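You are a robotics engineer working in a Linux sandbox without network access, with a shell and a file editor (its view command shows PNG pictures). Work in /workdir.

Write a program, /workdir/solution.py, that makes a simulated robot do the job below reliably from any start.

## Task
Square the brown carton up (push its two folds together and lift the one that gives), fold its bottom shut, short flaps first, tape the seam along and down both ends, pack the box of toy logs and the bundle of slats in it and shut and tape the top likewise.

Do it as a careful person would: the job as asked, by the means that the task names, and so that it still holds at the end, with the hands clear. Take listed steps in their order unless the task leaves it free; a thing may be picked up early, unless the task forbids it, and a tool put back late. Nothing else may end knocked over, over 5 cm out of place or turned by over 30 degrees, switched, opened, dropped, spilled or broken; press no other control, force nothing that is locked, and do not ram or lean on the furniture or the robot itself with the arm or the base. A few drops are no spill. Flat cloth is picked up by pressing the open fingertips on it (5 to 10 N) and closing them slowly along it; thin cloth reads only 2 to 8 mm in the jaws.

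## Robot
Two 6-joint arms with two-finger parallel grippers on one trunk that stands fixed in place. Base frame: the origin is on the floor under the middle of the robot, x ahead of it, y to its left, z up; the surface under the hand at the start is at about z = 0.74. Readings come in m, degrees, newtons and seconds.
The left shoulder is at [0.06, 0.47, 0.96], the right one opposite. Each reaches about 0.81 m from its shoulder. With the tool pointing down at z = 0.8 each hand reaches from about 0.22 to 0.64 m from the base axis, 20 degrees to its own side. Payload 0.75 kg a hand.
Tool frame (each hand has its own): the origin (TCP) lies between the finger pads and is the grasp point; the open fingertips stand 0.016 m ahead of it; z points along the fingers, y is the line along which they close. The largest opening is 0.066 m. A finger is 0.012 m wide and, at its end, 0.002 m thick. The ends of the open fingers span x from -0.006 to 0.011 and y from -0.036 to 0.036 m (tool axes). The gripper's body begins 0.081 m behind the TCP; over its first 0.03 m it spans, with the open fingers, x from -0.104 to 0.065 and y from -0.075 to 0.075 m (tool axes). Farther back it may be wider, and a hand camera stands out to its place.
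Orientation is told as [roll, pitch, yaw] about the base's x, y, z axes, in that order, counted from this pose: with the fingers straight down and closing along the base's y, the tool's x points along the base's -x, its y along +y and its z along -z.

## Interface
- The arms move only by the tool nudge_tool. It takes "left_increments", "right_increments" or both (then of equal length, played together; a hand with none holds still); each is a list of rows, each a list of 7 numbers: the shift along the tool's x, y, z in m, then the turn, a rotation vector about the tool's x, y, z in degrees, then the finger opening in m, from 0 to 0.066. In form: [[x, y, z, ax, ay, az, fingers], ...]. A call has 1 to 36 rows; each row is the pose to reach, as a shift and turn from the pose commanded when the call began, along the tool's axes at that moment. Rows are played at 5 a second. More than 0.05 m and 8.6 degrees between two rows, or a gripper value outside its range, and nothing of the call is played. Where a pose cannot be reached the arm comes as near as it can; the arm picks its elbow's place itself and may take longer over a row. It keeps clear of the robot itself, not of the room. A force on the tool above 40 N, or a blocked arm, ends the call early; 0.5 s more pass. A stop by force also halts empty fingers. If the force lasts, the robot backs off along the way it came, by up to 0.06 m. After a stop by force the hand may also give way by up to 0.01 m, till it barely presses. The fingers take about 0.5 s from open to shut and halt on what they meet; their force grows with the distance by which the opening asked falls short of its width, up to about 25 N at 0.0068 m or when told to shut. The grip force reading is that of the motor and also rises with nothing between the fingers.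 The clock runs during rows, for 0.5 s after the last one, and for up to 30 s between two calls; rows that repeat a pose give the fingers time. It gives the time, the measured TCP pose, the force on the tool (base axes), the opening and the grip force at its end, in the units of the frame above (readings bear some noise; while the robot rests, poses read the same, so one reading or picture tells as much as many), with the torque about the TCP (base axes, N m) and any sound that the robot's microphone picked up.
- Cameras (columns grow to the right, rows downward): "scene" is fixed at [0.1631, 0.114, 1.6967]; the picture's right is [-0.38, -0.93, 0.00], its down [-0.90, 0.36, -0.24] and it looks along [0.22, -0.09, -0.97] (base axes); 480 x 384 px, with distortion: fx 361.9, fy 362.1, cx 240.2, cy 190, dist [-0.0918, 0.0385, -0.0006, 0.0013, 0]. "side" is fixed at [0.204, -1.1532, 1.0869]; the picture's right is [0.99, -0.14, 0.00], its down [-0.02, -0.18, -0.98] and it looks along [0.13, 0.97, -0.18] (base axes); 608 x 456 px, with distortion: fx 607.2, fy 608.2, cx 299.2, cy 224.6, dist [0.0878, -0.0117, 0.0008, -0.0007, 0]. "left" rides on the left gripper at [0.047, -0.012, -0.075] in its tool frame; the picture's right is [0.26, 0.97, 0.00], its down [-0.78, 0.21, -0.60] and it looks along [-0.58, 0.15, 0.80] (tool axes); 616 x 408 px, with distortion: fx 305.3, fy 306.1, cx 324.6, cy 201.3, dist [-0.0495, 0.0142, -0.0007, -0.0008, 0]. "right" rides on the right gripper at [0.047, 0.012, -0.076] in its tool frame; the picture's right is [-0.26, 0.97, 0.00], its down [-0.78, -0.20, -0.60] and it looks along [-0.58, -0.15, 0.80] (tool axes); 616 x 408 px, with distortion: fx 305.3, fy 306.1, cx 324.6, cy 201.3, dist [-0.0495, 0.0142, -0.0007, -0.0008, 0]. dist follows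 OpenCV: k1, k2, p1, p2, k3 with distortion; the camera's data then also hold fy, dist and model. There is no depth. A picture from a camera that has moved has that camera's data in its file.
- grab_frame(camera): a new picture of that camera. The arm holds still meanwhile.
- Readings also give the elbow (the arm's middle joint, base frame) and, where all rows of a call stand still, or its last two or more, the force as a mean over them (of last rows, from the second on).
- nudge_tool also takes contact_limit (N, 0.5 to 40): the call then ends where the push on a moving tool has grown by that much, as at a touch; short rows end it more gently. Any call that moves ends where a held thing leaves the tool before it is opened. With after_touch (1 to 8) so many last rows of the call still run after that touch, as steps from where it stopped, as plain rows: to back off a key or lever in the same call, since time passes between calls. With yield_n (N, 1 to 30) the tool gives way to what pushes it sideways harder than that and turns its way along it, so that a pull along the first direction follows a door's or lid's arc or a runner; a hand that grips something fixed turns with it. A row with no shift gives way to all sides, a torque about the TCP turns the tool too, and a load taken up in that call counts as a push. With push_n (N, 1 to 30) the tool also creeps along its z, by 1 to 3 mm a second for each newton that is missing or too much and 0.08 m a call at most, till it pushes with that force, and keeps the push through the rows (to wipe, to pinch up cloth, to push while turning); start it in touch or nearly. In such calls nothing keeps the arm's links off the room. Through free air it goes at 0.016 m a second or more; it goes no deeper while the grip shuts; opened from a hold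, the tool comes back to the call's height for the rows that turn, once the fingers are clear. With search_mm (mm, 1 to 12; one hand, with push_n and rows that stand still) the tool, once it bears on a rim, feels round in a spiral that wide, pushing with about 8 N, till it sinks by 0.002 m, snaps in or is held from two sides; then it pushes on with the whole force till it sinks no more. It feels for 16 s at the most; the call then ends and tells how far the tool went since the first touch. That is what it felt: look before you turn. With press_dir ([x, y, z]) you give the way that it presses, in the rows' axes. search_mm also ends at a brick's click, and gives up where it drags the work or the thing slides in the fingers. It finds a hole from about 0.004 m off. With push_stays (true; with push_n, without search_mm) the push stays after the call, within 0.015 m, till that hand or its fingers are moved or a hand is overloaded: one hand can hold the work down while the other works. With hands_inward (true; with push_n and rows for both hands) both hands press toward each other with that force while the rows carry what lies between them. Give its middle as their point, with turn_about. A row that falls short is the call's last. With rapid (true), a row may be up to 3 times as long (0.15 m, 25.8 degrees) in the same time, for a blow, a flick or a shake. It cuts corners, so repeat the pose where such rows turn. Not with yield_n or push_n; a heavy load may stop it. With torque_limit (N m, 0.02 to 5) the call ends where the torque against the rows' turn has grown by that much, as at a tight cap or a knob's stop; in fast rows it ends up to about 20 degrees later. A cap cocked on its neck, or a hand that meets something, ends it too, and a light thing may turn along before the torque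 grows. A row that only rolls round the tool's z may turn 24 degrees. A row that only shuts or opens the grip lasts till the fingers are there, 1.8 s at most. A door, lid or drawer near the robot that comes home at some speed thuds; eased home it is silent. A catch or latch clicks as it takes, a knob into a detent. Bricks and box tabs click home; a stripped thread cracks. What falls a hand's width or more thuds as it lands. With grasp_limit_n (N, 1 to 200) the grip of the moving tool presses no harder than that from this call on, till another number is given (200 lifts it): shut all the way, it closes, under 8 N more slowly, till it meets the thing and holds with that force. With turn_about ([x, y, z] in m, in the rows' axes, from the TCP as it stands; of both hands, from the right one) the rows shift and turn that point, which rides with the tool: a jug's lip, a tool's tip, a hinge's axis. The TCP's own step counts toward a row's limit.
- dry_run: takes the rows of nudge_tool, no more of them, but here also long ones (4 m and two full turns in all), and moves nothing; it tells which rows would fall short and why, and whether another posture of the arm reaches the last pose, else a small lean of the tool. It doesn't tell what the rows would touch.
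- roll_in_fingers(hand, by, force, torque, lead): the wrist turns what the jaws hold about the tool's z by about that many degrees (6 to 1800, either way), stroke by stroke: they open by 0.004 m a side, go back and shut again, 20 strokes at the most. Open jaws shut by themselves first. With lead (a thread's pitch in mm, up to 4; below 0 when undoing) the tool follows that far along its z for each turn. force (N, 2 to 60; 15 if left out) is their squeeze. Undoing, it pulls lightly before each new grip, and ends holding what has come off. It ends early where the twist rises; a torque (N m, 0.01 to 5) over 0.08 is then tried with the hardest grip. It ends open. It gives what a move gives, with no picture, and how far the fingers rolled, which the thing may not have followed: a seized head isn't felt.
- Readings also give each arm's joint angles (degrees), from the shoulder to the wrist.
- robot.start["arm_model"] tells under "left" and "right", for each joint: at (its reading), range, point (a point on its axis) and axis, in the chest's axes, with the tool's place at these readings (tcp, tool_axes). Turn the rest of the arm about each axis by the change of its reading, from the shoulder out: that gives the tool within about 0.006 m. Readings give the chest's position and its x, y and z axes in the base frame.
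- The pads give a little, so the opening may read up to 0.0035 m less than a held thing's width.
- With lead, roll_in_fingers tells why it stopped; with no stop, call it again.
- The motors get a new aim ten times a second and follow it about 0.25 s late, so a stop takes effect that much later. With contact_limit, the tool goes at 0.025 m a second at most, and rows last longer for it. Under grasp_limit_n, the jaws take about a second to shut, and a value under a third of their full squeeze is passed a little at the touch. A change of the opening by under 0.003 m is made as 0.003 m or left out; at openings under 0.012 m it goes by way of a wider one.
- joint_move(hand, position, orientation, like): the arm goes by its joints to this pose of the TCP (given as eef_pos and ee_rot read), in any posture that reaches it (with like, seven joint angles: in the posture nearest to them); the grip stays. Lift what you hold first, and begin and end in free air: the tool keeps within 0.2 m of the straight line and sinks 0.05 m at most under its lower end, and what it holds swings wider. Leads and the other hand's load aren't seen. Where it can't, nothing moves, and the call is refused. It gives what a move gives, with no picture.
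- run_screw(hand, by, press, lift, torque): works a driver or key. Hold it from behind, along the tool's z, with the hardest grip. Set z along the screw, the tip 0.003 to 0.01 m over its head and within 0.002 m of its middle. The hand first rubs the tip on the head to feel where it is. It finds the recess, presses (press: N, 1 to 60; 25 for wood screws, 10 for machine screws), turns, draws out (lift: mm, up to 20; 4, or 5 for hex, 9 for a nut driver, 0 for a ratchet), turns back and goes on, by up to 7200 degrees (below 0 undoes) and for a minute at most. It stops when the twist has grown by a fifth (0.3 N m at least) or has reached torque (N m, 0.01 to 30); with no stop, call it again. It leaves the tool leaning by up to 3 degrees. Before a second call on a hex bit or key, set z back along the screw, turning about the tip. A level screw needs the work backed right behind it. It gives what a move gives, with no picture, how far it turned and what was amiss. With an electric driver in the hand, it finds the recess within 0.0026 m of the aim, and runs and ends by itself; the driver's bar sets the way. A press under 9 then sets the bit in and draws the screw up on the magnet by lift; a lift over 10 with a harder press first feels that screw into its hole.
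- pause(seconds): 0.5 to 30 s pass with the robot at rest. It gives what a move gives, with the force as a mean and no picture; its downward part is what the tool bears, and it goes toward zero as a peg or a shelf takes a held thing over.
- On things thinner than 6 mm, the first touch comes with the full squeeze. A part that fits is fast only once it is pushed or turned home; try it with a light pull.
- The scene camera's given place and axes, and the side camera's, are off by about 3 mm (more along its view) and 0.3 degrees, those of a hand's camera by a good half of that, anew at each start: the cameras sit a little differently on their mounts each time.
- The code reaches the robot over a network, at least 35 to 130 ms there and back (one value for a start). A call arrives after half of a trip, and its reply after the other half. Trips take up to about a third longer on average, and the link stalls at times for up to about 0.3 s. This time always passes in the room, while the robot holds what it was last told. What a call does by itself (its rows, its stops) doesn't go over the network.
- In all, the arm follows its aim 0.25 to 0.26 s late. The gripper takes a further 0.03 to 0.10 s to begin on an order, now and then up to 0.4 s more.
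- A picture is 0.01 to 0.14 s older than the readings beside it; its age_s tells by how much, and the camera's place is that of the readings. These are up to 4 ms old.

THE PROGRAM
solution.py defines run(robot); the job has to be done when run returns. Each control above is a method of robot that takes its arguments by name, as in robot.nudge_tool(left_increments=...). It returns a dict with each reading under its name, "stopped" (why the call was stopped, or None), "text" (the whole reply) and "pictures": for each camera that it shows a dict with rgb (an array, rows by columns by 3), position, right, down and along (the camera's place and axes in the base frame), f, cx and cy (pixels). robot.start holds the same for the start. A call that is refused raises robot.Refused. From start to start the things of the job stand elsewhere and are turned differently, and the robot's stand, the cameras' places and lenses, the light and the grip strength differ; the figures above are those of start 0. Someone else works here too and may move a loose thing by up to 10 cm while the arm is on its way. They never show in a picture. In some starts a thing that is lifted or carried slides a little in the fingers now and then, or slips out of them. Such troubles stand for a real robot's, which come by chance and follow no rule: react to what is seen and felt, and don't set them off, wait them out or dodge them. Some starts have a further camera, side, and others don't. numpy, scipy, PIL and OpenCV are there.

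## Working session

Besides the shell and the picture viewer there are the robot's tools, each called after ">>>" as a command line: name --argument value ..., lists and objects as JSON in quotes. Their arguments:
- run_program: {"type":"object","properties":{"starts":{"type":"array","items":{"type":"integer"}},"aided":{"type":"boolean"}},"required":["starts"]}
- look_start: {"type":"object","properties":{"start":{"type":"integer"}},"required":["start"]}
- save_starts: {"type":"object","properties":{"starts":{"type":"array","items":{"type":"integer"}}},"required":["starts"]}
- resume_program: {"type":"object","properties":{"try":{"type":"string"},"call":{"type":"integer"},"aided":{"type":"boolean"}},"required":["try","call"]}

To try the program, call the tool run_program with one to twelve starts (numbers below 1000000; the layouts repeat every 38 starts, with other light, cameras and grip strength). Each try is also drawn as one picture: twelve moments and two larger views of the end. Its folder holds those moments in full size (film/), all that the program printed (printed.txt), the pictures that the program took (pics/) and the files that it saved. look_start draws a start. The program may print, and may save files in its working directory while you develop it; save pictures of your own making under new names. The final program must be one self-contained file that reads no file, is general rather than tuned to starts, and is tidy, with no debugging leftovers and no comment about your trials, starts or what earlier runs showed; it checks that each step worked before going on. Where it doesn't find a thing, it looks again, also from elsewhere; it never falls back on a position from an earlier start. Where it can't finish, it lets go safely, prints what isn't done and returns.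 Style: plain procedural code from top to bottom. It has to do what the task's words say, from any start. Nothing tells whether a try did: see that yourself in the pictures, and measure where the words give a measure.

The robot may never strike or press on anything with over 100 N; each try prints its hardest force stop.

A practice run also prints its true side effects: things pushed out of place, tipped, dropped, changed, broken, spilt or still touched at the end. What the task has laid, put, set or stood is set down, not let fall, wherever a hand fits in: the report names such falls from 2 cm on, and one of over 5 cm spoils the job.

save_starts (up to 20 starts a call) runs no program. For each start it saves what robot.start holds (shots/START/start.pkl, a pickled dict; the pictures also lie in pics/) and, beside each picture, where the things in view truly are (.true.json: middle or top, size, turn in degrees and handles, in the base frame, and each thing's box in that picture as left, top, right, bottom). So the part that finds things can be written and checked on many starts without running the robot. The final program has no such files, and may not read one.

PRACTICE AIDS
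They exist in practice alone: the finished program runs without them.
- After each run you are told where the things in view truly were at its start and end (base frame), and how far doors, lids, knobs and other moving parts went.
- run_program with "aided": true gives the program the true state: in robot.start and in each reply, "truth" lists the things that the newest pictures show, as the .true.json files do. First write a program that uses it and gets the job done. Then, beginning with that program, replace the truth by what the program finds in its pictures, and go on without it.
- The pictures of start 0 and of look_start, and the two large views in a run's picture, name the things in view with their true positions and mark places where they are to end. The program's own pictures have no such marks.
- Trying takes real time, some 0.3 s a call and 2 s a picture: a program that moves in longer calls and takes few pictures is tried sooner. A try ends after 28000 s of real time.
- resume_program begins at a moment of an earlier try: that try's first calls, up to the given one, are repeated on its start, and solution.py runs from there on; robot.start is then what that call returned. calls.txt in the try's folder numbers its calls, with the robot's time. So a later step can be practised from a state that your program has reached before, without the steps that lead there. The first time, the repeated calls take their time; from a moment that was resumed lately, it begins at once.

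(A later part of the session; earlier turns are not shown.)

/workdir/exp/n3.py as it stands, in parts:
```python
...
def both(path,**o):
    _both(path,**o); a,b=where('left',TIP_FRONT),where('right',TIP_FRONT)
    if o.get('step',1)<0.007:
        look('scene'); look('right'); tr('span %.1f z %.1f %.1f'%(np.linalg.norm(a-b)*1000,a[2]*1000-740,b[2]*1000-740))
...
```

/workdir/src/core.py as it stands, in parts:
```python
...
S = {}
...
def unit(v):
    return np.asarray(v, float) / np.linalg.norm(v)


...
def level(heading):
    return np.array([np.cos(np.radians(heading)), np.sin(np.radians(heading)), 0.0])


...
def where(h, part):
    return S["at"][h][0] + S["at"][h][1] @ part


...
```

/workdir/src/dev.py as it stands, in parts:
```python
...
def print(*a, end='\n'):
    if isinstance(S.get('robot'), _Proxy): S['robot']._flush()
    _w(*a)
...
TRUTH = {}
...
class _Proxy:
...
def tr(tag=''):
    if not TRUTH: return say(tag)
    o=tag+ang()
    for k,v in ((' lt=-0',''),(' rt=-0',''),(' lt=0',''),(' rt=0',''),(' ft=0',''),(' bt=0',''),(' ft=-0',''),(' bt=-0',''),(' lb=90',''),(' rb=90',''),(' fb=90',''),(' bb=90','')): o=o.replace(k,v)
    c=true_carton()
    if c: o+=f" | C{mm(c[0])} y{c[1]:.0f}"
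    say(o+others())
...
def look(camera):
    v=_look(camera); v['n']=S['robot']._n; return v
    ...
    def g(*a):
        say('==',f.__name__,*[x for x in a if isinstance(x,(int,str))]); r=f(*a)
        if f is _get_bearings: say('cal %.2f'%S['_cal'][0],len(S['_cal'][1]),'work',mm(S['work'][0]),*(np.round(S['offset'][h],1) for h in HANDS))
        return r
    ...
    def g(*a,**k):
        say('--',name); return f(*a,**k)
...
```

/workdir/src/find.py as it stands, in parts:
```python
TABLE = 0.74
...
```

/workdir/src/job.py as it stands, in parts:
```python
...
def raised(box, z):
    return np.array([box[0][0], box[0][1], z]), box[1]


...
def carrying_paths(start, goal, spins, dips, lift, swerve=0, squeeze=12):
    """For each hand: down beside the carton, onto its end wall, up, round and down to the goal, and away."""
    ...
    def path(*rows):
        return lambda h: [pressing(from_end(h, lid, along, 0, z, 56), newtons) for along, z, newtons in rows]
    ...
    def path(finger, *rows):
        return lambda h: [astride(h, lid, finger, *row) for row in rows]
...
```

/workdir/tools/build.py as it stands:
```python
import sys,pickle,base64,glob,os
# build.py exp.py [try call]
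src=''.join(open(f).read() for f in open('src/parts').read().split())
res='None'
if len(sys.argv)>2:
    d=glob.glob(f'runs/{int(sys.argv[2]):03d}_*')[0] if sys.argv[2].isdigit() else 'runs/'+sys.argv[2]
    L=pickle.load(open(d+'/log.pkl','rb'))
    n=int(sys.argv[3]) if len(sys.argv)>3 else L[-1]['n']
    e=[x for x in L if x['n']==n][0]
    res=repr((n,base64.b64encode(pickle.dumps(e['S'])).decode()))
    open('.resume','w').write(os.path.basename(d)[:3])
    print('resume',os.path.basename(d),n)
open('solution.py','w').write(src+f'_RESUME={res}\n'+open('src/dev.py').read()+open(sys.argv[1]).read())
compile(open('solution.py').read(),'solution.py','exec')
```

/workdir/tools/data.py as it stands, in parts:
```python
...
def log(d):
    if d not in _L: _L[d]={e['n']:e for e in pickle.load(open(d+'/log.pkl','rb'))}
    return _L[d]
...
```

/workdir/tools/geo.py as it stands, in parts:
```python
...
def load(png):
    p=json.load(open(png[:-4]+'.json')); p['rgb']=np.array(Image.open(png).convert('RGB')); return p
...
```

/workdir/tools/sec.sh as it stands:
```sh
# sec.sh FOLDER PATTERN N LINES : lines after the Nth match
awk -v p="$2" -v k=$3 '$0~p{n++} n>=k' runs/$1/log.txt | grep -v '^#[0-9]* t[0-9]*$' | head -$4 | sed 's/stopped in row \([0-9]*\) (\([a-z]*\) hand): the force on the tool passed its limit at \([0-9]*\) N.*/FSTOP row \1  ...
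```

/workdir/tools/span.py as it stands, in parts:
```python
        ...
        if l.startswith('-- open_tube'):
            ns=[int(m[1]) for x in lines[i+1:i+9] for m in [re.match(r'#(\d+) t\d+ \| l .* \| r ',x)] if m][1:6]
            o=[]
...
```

View /workdir/v/a.png

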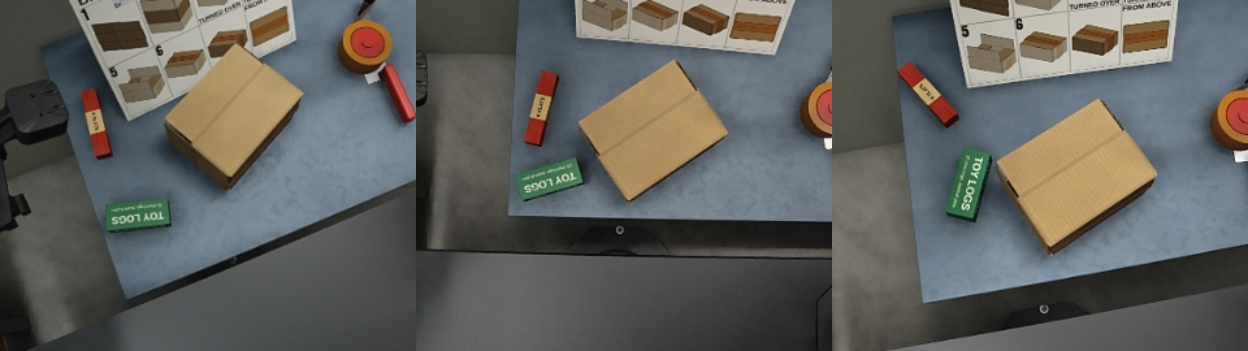

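```bash
cd /workdir; cat > exp/n4.py <<'E'
def spin_true():
    N=TRUTH['_new']; g=lambda n:np.array(TRUTH['brown carton'+n]['centre'])
    for a,b in ((' front top flap',''),(' back top flap',' back wall'),(' left top flap',' left wall'),(' right top flap',' right wall'),('',' front bottom flap')):
        if 'brown carton'+a in N and 'brown carton'+b in N and a:
            v=unit(g(a)-g(b)); return np.degrees(np.arctan2(v@level(125-90),-v[2]))
def experiment(robot):
    box=(np.array([0.352,-0.145,TABLE]),131.)
    start, goal = raised(box, TABLE + 0.111), raised(S["packing"], TABLE + 0.054)
    paths=carrying_paths(start, goal, (182, -2), (-40, 40), TABLE + 0.195, -6)
    for k in range(3,16):
        both(lambda h: paths[h][k], step=0.012, swing=5)
        look('scene'); look('left')
        if k in (3,6,8,10,12): look('side')
        tr(f'k{k} want {184*(k-3)/12:.0f} true {spin_true()}')
E
python3 tools/build.py exp/n4.py 089_start5 153; ls runs/089_start5/film | head -20; python3 -c "
import pickle;print(pickle.load(open('shots/5/start.pkl','rb'))['pictures'].keys())"
```

```text
resume 089_start5 153
00_0s.png
01_37s.png
02_81s.png
03_117s.png
04_159s.png
05_209s.png
06_310s.png
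07_398s.png
08_442s.png
09_475s.png
10_524s.png
11_561s.png
dict_keys(['scene', 'right', 'left', 'side'])
```

>>> resume_program --try "089_start5" --call 153 --aided true

```text
start 5: the program ran to its end; ended at 341 s after 4 calls; force stops 0; side effects: none; picture: runs/090_start5/film.png
truly, at the start (base frame, m): brown carton middle [0.414, -0.074, 0.742], turned -90.0 degrees; box of toy logs middle [0.32, 0.132, 0.761], turned 108.0 degrees; brown carton inside top [0.375, -0.074, 0.813], turned -90.0 degrees; bundle of slats middle [0.465, 0.156, 0.755], turned -12.0 degrees; brown carton back bottom flap middle [0.334, -0.214, 0.751], turned to 0.0 degrees (shut 90.0, open 0.0); brown carton front bottom flap middle [0.333, -0.074, 0.742], turned to 0.0 degrees (shut 90.0, open 0.0); brown carton right bottom flap middle [0.338, -0.249, 0.744], turned to -0.0 degrees (shut 90.0, open 0.0); brown carton back wall middle [0.416, -0.213, 0.751], turned to 178.0 degrees (shut 90.0, open 0.0); brown carton left bottom flap middle [0.337, -0.039, 0.748], turned to 0.0 degrees (shut 90.0, open 0.0); brown carton right wall middle [0.416, -0.249, 0.744], turned to 2.0 degrees (shut 90.0, open 0.0); brown carton left wall middle [0.414, -0.038, 0.748], turned to 2.0 degrees (shut 90.0, open 0.0); brown carton back top flap middle [0.497, -0.213, 0.751], turned to 0.0 degrees (shut 90.0, open 0.0); brown carton right top flap middle [0.493, -0.248, 0.744], turned to -0.0 degrees (shut 90.0, open 0.0); brown carton front top flap middle [0.496, -0.073, 0.742], turned to 0.0 degrees (shut 90.0, open 0.0); brown carton left top flap middle [0.491, -0.038, 0.748], turned to 0.0 degrees (shut 90.0, open 0.0); red tape gun middle [0.442, -0.448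, 0.769], turned 11.0 degrees
truly, at the end (base frame, m): box of toy logs middle [0.32, 0.132, 0.761], turned 108.0 degrees; brown carton inside top [0.378, -0.092, 0.813], turned -90.0 degrees; bundle of slats middle [0.465, 0.156, 0.755], turned -12.0 degrees; brown carton back wall middle [0.417, -0.232, 0.751], turned to 178.0 degrees (shut 90.0, open 0.0); brown carton right wall middle [0.417, -0.268, 0.744], turned to 2.0 degrees (shut 90.0, open 0.0); brown carton left bottom flap middle [0.34, -0.057, 0.748], turned to 0.0 degrees (shut 90.0, open 0.0); brown carton back top flap middle [0.499, -0.232, 0.75], turned to 0.1 degrees (shut 90.0, open 0.0); brown carton back bottom flap middle [0.336, -0.232, 0.75], turned to 0.1 degrees (shut 90.0, open 0.0); brown carton front bottom flap middle [0.336, -0.092, 0.742], turned to 0.0 degrees (shut 90.0, open 0.0); brown carton right top flap middle [0.495, -0.267, 0.744], turned to -0.0 degrees (shut 90.0, open 0.0); brown carton right bottom flap middle [0.34, -0.267, 0.744], turned to -0.1 degrees (shut 90.0, open 0.0); brown carton left wall middle [0.417, -0.057, 0.748], turned to 2.0 degrees (shut 90.0, open 0.0); brown carton front top flap middle [0.499, -0.092, 0.742], turned to 0.0 degrees (shut 90.0, open 0.0); brown carton left top flap middle [0.495, -0.057, 0.748], turned to 0.0 degrees (shut 90.0, open 0.0); red tape gun middle [0.438, -0.446, 0.769], turned 11.0 degrees; carton leaflet middle [0.705, -0.124, 0.873], turned -94.0 degrees
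truly, parts that move: brown carton back bottom flap turns from 90 (shut) to 0 (open) degrees: 0 at the start, 0 to 0.1 on the way, 0.1 at the end; brown carton front bottom flap turns from 90 (shut) to 0 (open) degrees: 0 at the start, 0 to 0 on the way, 0 at the end; brown carton right bottom flap turns from 90 (shut) to 0 (open) degrees: -0 at the start, -0.1 to -0 on the way, -0.1 at the end; brown carton back wall turns from 90 (shut) to 0 (open) degrees: 178 at the start, 178 to 178 on the way, 178 at the end; brown carton left bottom flap turns from 90 (shut) to 0 (open) degrees: 0 at the start, 0 to 0 on the way, 0 at the end; brown carton right wall turns from 90 (shut) to 0 (open) degrees: 2 at the start, 2 to 2 on the way, 2 at the end; brown carton left wall turns from 90 (shut) to 0 (open) degrees: 2 at the start, 2 to 2 on the way, 2 at the end; brown carton back top flap turns from 90 (shut) to 0 (open) degrees: 0 at the start, 0 to 0.1 on the way, 0.1 at the end
```

```bash
cd /workdir; sh tools/sec.sh 090_start5 '' 1 40; python3 - <<'E'
import cv2,numpy as np,glob,re
a=[cv2.resize(cv2.imread(f)[60:360,100:500],(320,240)) for f in sorted(glob.glob('runs/090_start5/p*_side.png'))]
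b=[cv2.resize(cv2.imread(f)[80:320,100:420],(320,240)) for f in sorted(glob.glob('runs/090_start5/p*_scene.png'))]
b=[b[i] for i in (0,3,5,7,9)]
cv2.imwrite('v/a.png',np.vstack([np.hstack(a),np.hstack(b)]))
E
```

```text
#154 t340 | l [281 -60 946] e[0 -2 0] a0.2 F[2 -1 -4] w0.0 | r [428 -231 942] e[0 1 0] a0.1 F[2 0 -5] w66.0
Traceback (most recent call last):
  File "solution.py", line 1365, in run
    experiment(px)
    ~~~~~~~~~~^^^^
  File "solution.py", line 1499, in experiment
    if k in (3,6,8,10,12): look('side')
                           ~~~~^^^^^^^^
  File "solution.py", line 1403, in look
    v=_look(camera); v['n']=S['robot']._n; return v
  File "solution.py", line 363, in look
    view["place"] = camera_place(view, S["offset"].get(camera), S["mount"][camera])
                                                                ~~~~~~~~~~^^^^^^^^
KeyError: 'side'
Traceback (most recent call last):
  File "<stdin>", line 4, in <module>
IndexError: list index out of range
```

View /workdir/v/a.png

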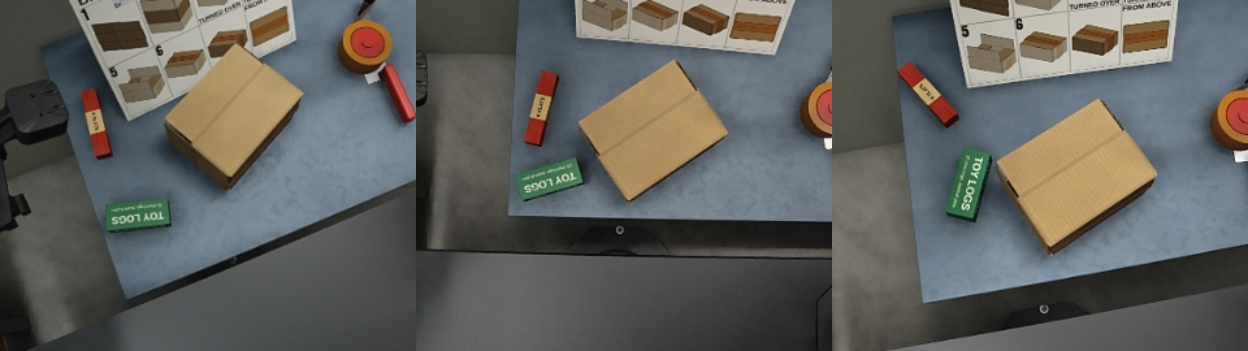

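```bash
cd /workdir; echo "## 20"; sh tools/sec.sh 089_start20 '-- open_tube' 1 6; grep -m2 'FIND gun' runs/089_start20/log.txt | cut -c1-120; echo "## 33"; sh tools/sec.sh 089_start33 '-- open_tube' 1 6 | tail -3; echo "## 10"; sh tools/sec.sh 089_start10 '-- open_tube' 1 22 | grep -v 'FIND [ls]' | tail -n +4; for s in 0 4 5 7 9 15 18 28 32; do echo "#$s"; sh tools/sec.sh 089_start$s '-- open_tube' 1 12 120| grep '| l.*| r' | sed -n 2,4p | cut -d' ' -f3-; done
```

```text
## 20
-- open_tube
#27 t46 | l [510 96 858] e[-1 2 1] a0.3 F[-14 10  0] w56.2
#28 t49 | r [392 -274 863] e[1 -1 0] a0.2 F[2 1 4] w53.8
#32 t51 | l [509 95 777] e[-2 1 0] a0.3 F[4 -2 2] w56.2 | r [389 -274 783] e[-1 0 1] a0.3 F[1 0 2] w53.8
#33 t53 | l [512 96 758] e[0 0 0] a0.2 F[0 2 5] w56.6 | r [391 -274 762] e[0 0 0] a0.1 F[-6 -4 13] w54.2 FSTOP row 5 right 40N
Trouble: FSTOP row 5 right 40N
  FIND gun pics 24-26 [84/4/0 79/6/0 95/1/0] -> [ 502 -428] y8 err[ -8 -10] 0.9
  FIND gun pics 38-40 [83/5/0 79/5/0 93/1/0] -> [ 503 -427] y8 err[-7 -9] 0.5
## 33
#32 t50 | l [462 23 776] e[-1 0 -1] a0.3 F[3 -2 3] w54.0 | r [325 -337 784] e[-1 2 1] a0.8 F[2 0 3] w55.9
#33 t52 | l [465 23 759] e[0 0 0] a0.1 F[6 -2 6] w55.4 | r [327 -338 758] e[0 0 0] a0.0 F[-3 -3 9] w54.3 FSTOP row 5 right 41N
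Trouble: FSTOP row 5 right 41N
## 10
#32 t51 | l [483 62 778] e[-3 -2 1] a0.2 F[3 -2 3] w53.9 | r [496 -321 783] e[0 1 1] a0.2 F[4 0 2] w54.8
#33 t53 | l [487 65 755] e[1 0 2] a0.2 F[2 -2 6] w54.2 | r [498 -317 760] e[2 4 7] a1.1 F[-12 -1 11] w54.5
#34 t55 | l [484 48 756] e[-3 -4 2] a0.3 F[-10 15  2] w54.2 | r [497 -303 768] e[1 8 3] a0.7 F[-4 -5 6] w54.5
#35 t58 | l [479 36 764] e[-8 -18 10] a1.9 F[4 -4 -4] w53.9 | r [492 -285 811] e[-4 18 4] a1.5 F[-3 0 -5] w54.8
#36 t65 | l [485 16 779] e[-3 -1 0] a0.4 F[10 -8 -7] w53.9 | r [487 -218 880] e[-6 -1 -19] a2.5 F[-12 -6 -1] w54.8
#37 t67 | l [485 93 925] e[-1 1 -2] a0.3 F[9 -6 -3] w64.1
#38 t73 | r [492 -124 831] e[1 -14 -19] a2.6 F[-13 -9  0] w54.8
#39 t78 | r [495 -269 896] e[0 0 0] a0.5 F[11 3 -1] w54.8
#40 t80 | r [494 -283 951] e[-1 0 -1] a0.2 F[-2 0 -4] w54.8
== square_up
#41 t82 | l [359 270 1180] e[-1 0 0] a0.1 F[1 1 -4] w64.1
#42 t84 | r [460 -388 1147] e[0 2 -3] a0.4 F[-12 -1 -9] w63.8
  FIND carton162 pics 43-45 [79/15/49 61/25/42 93/4/21] 1.9s -> None || bb=0 rb=0 | C[ 488 -154  746] y90 gun[ 506 -418  769   -1    0] leaflet[ 791 -130  873  -90    0]
  FIND carton0 pics 43-45 [96/0/0 94/2/2 97/0/0] 0.3s -> [492 -82] y91 w0 f[] err[5 2] 1.1 || bb=0 rb=0 | C[ 488 -154  746] y90
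  FIND gun pics 43-45 [83/2/0 78/4/0 86/2/0] -> [ 415 -430] y-0 err[2 4] 0.5
-- drag_flat
#46 t91 | l [489 -49 877] e[-1 -1 1] a0.2 F[-12 12  0] w0.0
#0
| l [373 94 759] e[1 -2 6] a0.6 F[-6 4 20] w54.2 | r [399 -291 757] e[2 -1 5] a0.6 F[-9 -8 17] w55.0
| l [374 84 759] e[1 0 1] a0.3 F[-4 14 2] w56.1 | r [399 -279 762] e[2 0 0] a0.4 F[-6 -12  3] w54.0
| l [374 84 758] e[1 -1 0] a0.4 F[7 2 -6] w56.1 | r [399 -271 807] e[2 1 3] a0.3 F[0 -12 -4] w54.0
#4
| l [480 57 757] e[0 -1 4] a0.3 F[4 -2 14] w54.9 | r [385 -317 758] e[2 0 5] a0.6 F[-11 -9 19] w56.4
| l [477 47 757] e[0 1 1] a0.4 F[-3 15 3] w54.1 | r [389 -307 763] e[3 0 1] a0.4 F[-6 -11  3] w55.9
| l [479 50 757] e[3 2 1] a0.4 F[18 2 -4] w54.1 | r [391 -301 804] e[3 -2 -1] a0.4 F[-2 -14 -4] w55.9
#5
| l [415 49 759] e[0 0 6] a0.5 F[-3 4 16] w54.5 | r [419 -336 758] e[3 2 5] a0.7 F[-8 -2 12] w54.1
| l [418 37 760] e[3 1 2] a0.4 F[-9 20 2] w55.7 | r [418 -328 763] e[3 -1 1] a0.7 F[-6 -11  0] w54.1
| l [417 39 759] e[2 1 1] a0.2 F[8 4 -5] w55.7 | r [418 -318 807] e[3 2 2] a0.4 F[-1 -11 -5] w54.1
#7
| l [467 15 757] e[2 1 4] a0.3 F[2 -1 10] w54.5 | r [426 -372 759] e[1 -1 7] a0.5 F[-12 -4 22] w56.6
| l [466  3 758] e[2 2 1] a0.3 F[-8 19 3] w53.9 | r [427 -361 763] e[1 -1 0] a0.4 F[-7 -12  3] w55.5
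| l [466  4 757] e[2 1 1] a0.4 F[16 -2 -6] w53.9 | r [429 -352 808] e[2 1 1] a0.3 F[-3 -11 -5] w55.5
#9
| l [476 104 760] e[1 -1 7] a0.1 F[-4 3 14] w54.6 | r [533 -274 763] e[4 4 10] a1.3 F[-6 -1 12] w54.0
| l [472 79 764] e[-5 -12  5] a1.0 F[-9 8 2] w55.9 | r [526 -252 773] e[-1 16 6] a1.5 F[-4 0 0] w53.9
| l [471 76 770] e[-5 -18 11] a2.0 F[11 -10 -5] w55.9 | r [519 -238 813] e[-7 22 4] a1.9 F[-1 0 -6] w53.9
#15
| l [348 92 760] e[1 1 7] a0.8 F[-8 8 21] w54.7 | r [458 -280 761] e[0 -1 8] a0.3 F[-19 -8 23] w53.0
| l [352 82 760] e[1 2 1] a0.5 F[-10 21  4] w55.9 | r [456 -270 765] e[1 -1 -1] a0.4 F[10 -10 -4] w55.7
| l [352 81 761] e[2 -1 1] a0.5 F[2 6 -6] w55.8 | r [456 -261 811] e[3 0 3] a0.4 F[3 -14 -2] w55.7
#18
| l [486 64 759] e[-1 -1 6] a0.1 F[-11  8 12] w55.9 | r [316 -281 760] e[1 0 7] a1.4 F[-19 -18 29] w54.8
| l [483 58 759] e[2 3 1] a0.4 F[-8 21 3] w55.9 | r [321 -272 765] e[1 -1 0] a0.4 F[-9 -14  5] w54.0
| l [485 58 759] e[3 2 1] a0.5 F[22 0 -2] w55.9 | r [326 -263 808] e[2 1 1] a0.4 F[-7 -12 -4] w54.0
#28
| l [382 49 758] e[2 0 5] a0.2 F[1 2 17] w54.7 | r [378 -338 759] e[2 0 6] a0.7 F[-11 -8 27] w55.2
| l [382 39 759] e[2 2 2] a0.5 F[-8 21 2] w54.0 | r [379 -327 764] e[3 0 0] a0.6 F[-4 -12  4] w54.0
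| l [382 38 759] e[2 0 2] a0.5 F[9 3 -6] w54.0 | r [378 -319 808] e[2 1 2] a0.6 F[-2 -13 -3] w54.0
#32
| l [492 42 761] e[1 0 8] a0.6 F[-2 3 17] w54.0 | r [476 -344 759] e[1 1 7] a0.5 F[-11 -4 14] w54.7
| l [492 32 761] e[2 2 1] a0.2 F[-12 21  2] w55.8 | r [476 -333 764] e[1 0 0] a0.3 F[-6 -10  3] w54.0
| l [492 32 761] e[1 0 1] a0.2 F[17 -2 -7] w55.8 | r [477 -325 809] e[2 1 3] a0.4 F[-3 -13 -4] w54.0
```

```bash
cd /workdir; for s in 0 4 5 7 9 10 15 18 20 28 32 33; do echo "$s $(grep -m1 '^cal' runs/089_start$s/log.txt | cut -c1-8) $(grep -m4 'FIND [clsg][aolu][rgan][ts ][o ]*[0n ]* pics' runs/089_start$s/log.txt | grep -o 'err\[[^]]*\] [-0-9.]*' | tr '\n' ' ')"; done; python3 - <<'E'
import sys; sys.path.insert(0,'tools')
from data import *
for s in (10,9,32,28):
    d=f'/workdir/runs/089_start{s}'; L=log(d); lines=open(d+'/log.txt').read().split('\n')
    i=lines.index('-- open_tube'); ns=[int(m[1]) for x in lines[i+1:i+12] for m in [re.match(r'#(\d+) t\d+ \| l .* \| r ',x)] if m][:4]
    for n in ns:
        S.update(L[n]['S']); print(s,n,np.round(S['joints']['right']),'tips z',[round((where('right',np.array([0.008,y,0.016]))[2]-TABLE)*1000,1) for y in (-.028,.028)],np.round(S['offset']['right'],1))
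E
```

```text
0 cal 0.16 err[ 4 -2] -1.4 err[ 6 -3] -0.1 err[ 4 -3] -0.5 err[ 6 -3] -0.8 
4 cal 0.14 err[ 3 -3] -0.5 err[ 3 -3] 0.5 err[ 3 -3] -0.4 err[ 3 -3] -0.4 
5 cal 0.15 err[ 2 -1] 0.0 err[3 1] -1.1 err[ 1 -1] -0.3 err[3 0] -0.2 
7 cal 0.15 err[ 4 -2] 0.2 err[ 2 -1] -0.6 err[ 4 -3] -0.0 err[ 1 -1] -0.2 
9 cal 0.15 err[ 2 -1] 0.1 err[ 1 -2] -0.7 err[ 2 -1] 0.1 err[ 1 -3] -1.1 
10 cal 0.15 err[2 2] 1.5 err[-1 -1] -0.2 err[5 2] 1.1 err[0 0] -0.0 
15 cal 0.18 err[-2  2] 0.7 err[-3  2] -0.4 err[-2  3] 0.7 err[-3  2] 0.1 
18 cal 0.16 err[4 0] 0.6 err[ 3 -1] -1.0 err[ 2 -2] 0.1 err[ 2 -1] -0.2 
20 cal 0.16 err[-1 -8] -1.1 err[ 1 -9] -1.1 err[-1 -7] -0.9 err[ 2 -9] -1.6 
28 cal 0.14 err[0 3] 0.3 err[0 3] 0.6 err[1 4] -0.2 err[0 3] 0.4 
32 cal 0.14 err[-1 -3] -0.4 err[ 2 -2] -1.1 err[-2 -3] 0.5 err[ 3 -2] -0.1 
33 cal 0.14 err[-2  2] 0.2 err[-2  3] -0.5 err[-2  2] 0.2 err[-1  2] -0.9 
10 32 [   8.   36.   97.   35.   51. -107.] tips z [np.float64(25.3), np.float64(25.4)] [ 1.  -0.2  0.1 -2.4 -1.9  2.4]
10 33 [   9.   39.   96.   33.   47. -106.] tips z [np.float64(2.8), np.float64(2.1)] [ 1.  -0.2  0.1 -2.4 -1.9  2.4]
10 34 [  10.   38.   96.   37.   48. -107.] tips z [np.float64(10.3), np.float64(9.8)] [ 1.  -0.2  0.1 -2.4 -1.9  2.4]
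10 35 [  12.   33.   96.   35.   53. -103.] tips z [np.float64(53.4), np.float64(53.1)] [ 1.  -0.2  0.1 -2.4 -1.9  2.4]
9 46 [  14.   43.   82.   28.   55. -102.] tips z [np.float64(27.4), np.float64(27.0)] [-1.  -0.3  0.1  2.2  0.9 -0.3]
9 47 [ 15.  46.  81.  25.  52. -99.] tips z [np.float64(5.1), np.float64(4.4)] [-1.  -0.3  0.1  2.2  0.9 -0.3]
9 48 [  17.   45.   82.   29.   53. -102.] tips z [np.float64(15.9), np.float64(15.2)] [-1.  -0.3  0.1  2.2  0.9 -0.3]
9 49 [ 18.  41.  81.  28.  58. -98.] tips z [np.float64(55.5), np.float64(55.6)] [-1.  -0.3  0.1  2.2  0.9 -0.3]
32 32 [   6.   32.  106.   36.   44. -108.] tips z [np.float64(24.1), np.float64(24.1)] [ 0.1  0.  -0.3 -0.9  0.9  1. ]
32 33 [   7.   35.  105.   34.   40. -106.] tips z [np.float64(1.7), np.float64(1.4)] [ 0.1  0.  -0.3 -0.9  0.9  1. ]
32 34 [   8.   34.  105.   37.   41. -108.] tips z [np.float64(5.8), np.float64(5.6)] [ 0.1  0.  -0.3 -0.9  0.9  1. ]
32 35 [   9.   29.  104.   34.   46. -103.] tips z [np.float64(51.4), np.float64(51.2)] [ 0.1  0.  -0.3 -0.9  0.9  1. ]
28 32 [   8.   20.  128.   45.   37. -119.] tips z [np.float64(25.8), np.float64(25.6)] [ 1.  -0.1  0.1 -1.6 -1.6  1.6]
28 33 [  10.   25.  127.   45.   33. -119.] tips z [np.float64(1.0), np.float64(0.7)] [ 1.  -0.1  0.1 -1.6 -1.6  1.6]
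28 34 [  10.   24.  127.   49.   34. -122.] tips z [np.float64(6.0), np.float64(5.5)] [ 1.  -0.1  0.1 -1.6 -1.6  1.6]
28 35 [  12.   17.  126.   42.   39. -111.] tips z [np.float64(49.9), np.float64(49.5)] [ 1.  -0.1  0.1 -1.6 -1.6  1.6]
```

```bash
cd /workdir; sh tools/sec.sh 089_start10 '-- drag_flat' 1 70 150 | grep -v 'FIND [ls]\|carton162\|^#[0-9]* t[0-9]* | [lr] [^|]*$\|^==\|FIND gun' | head -24; echo "## 32"; sh tools/sec.sh 089_start32 '== close_side' 1 16 190 | grep -v 'FIND gun'
```

```text
-- drag_flat
#51 t96 | l [485 -48 785] e[-5 0 -1] a0.2 F[1 0 4] w0.0 | r [492 -254 786] e[-2 2 0] a0.2 F[0 -1 3] w0.0
#52 t98 | l [485 -48 765] e[-5 0 -3] a0.5 F[-12 14 10] w0.0 | r [493 -255 771] e[-1 1 3] a0.4 F[-14 -7 19] w0.0
#53 t99 | l [486 -32 767] e[-4 -4 -1] a0.4 F[10 -13  1] w0.0 | r [498 -241 770] e[4 -6 2] a0.9 F[-7 -8 15] w0.0
#54 t101 | l [490 -27 877] e[0 1 1] a0.2 F[0 0 -4] w0.0 | r [493 -235 876] e[-1 1 0] a0.2 F[-1 -1 -5] w0.0
  FIND carton0 pics 57-59 [96/0/0 94/2/0 97/1/0] 0.3s -> [496 -66] y90 w-1 f[] err[4 2] 1.0 || bb=0 rb=0 | C[ 490 -138  746] y89
-- open_tube
#65 t118 | l [496 56 776] e[1 0 -1] a0.2 F[1 0 3] w56.5 | r [493 -330 783] e[-2 0 0] a0.4 F[3 0 3] w53.9
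#66 t120 | l [497 57 754] e[1 0 2] a0.4 F[-6 4 11] w54.8 | r [499 -326 761] e[4 4 8] a1.3 F[-11 -1 13] w53.4
#67 t122 | l [488 31 759] e[-8 -14  6] a1.0 F[-11 11  1] w54.2 | r [494 -305 770] e[-1 13 4] a1.1 F[-9 -2 3] w53.9
#68 t125 | l [486 27 763] e[-10 -19 10] a2.1 F[13 -13 -4] w54.2 | r [491 -294 812] e[-4 18 4] a1.6 F[-1 -1 -4] w53.9
#69 t132 | l [496  9 780] e[0 0 1] a0.2 F[10 -8 -6] w54.2 | r [488 -228 880] e[-7 -2 -19] a2.7 F[-10 -4  0] w53.9
  FIND carton0 pics 76-78 [96/0/0 94/2/3 97/0/0] 0.3s -> [497 -92] y89 w-0 f[] err[5 1] 0.9 || bb=0 rb=0 | C[ 490 -163  746] y88
-- drag_flat
#84 t163 | l [494 -59 785] e[-2 -1 -1] a0.3 F[-3 2 3] w0.0 | r [491 -265 786] e[-1 1 0] a0.4 F[1 0 2] w0.0
#85 t164 | l [494 -58 764] e[-2 -1 -4] a0.5 F[-8 10 10] w0.0 | r [493 -265 772] e[1 1 4] a0.4 F[-9 -5 18] w0.0
#86 t166 | l [493 -41 766] e[-3 -3 -2] a0.3 F[11 -15  0] w0.0 | r [496 -251 771] e[4 -6 3] a1.0 F[-6 -7 14] w0.0
#87 t168 | l [497 -36 875] e[1 2 -1] a0.1 F[0 -1 -5] w0.0 | r [492 -245 876] e[0 0 0] a0.2 F[-2 -2 -6] w0.0
  FIND carton0 pics 90-92 [96/0/0 94/2/0 97/1/0] 0.3s -> [497 -77] y89 w-0 f[] err[4 2] 0.9 || bb=0 rb=0 | C[ 490 -148  746] y88
-- open_tube
#98 t184 | l [500 45 775] e[0 -1 -2] a0.3 F[2 -1 3] w56.8 | r [492 -344 787] e[0 -2 4] a0.1 F[3 0 4] w53.9
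#99 t186 | l [501 46 754] e[1 0 1] a0.3 F[1 0 10] w54.5 | r [496 -337 761] e[4 3 8] a1.5 F[-10  0 11] w53.4
#100 t189 | l [500 32 757] e[1 -1 4] a0.5 F[-10 20  3] w53.9 | r [496 -326 769] e[4 4 4] a0.9 F[-10 -9  3] w53.9
#101 t191 | l [489 16 764] e[-10 -19 11] a2.1 F[15 -14 -5] w53.9 | r [490 -304 812] e[-3 19 4] a1.5 F[0 0 -4] w53.9
## 32
== close_side 162
  FIND carton162 pics 60-62 [84/3/0 93/1/3 95/1/6] 1.6s -> [ 393 -147] y135 w81 f[2 0 2] err[-3 -1] 0.3 || bb=0 fb=0 lb=0 rb=-0 ft=1 | C[ 396 -146  856] y135
-- fold_short_flaps
#63 t128 | l [292 -49 1026] e[0 -3 1] a0.1 F[-2 6 -1] w57.0
#64 t130 | r [494 -248 1024] e[1 -1 0] a0.4 F[-16 -4 -5] w57.0
#68 t132 | l [294 -49 970] e[1 -1 1] a0.4 F[1 -2 4] w57.0 | r [492 -247 971] e[1 -1 2] a0.4 F[4 1 4] w57.0
#69 t137 | l [333 -85 903] e[2 0 -4] a0.4 F[3 -6 12] w57.0 | r [452 -207 904] e[-2 2 -3] a0.7 F[1 2 7] w57.0
#70 t140 | l [293 -47 969] e[0 0 0] a0.3 F[4 -9 -2] w57.0 | r [492 -246 970] e[0 0 1] a0.2 F[-15 -3 -3] w57.0
-- fold_long_flaps
#71 t143 | l [376 -42 949] e[1 1 0] a0.4 F[-6 10 -1] w64.0 | r [410 -251 951] e[1 0 2] a0.5 F[11 1 0] w64.0
#72 t145 | l [375 -54 924] e[3 -1 1] a2.9 F[0 7 24] w64.0 | r [412 -239 923] e[-1 2 1] a2.3 F[-10 -2 21] w64.7
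#73 t150 | l [364 -68 921] e[12 4 -5] a0.8 F[12 -11 26] w48.7 | r [426 -218 922] e[-7 4 -4] a2.2 F[-11 -1 20] w49.9
#74 t153 | r [417 -209 932] e[-22 31  1] a6.9 F[-2 21 4] w63.9
#75 t154 | r [419 -205 927] e[0 0 0] a0.1 F[-3 -1 0] w66.0 FSTOP row 5 right 42N
Trouble: FSTOP row 5 right 42N
```

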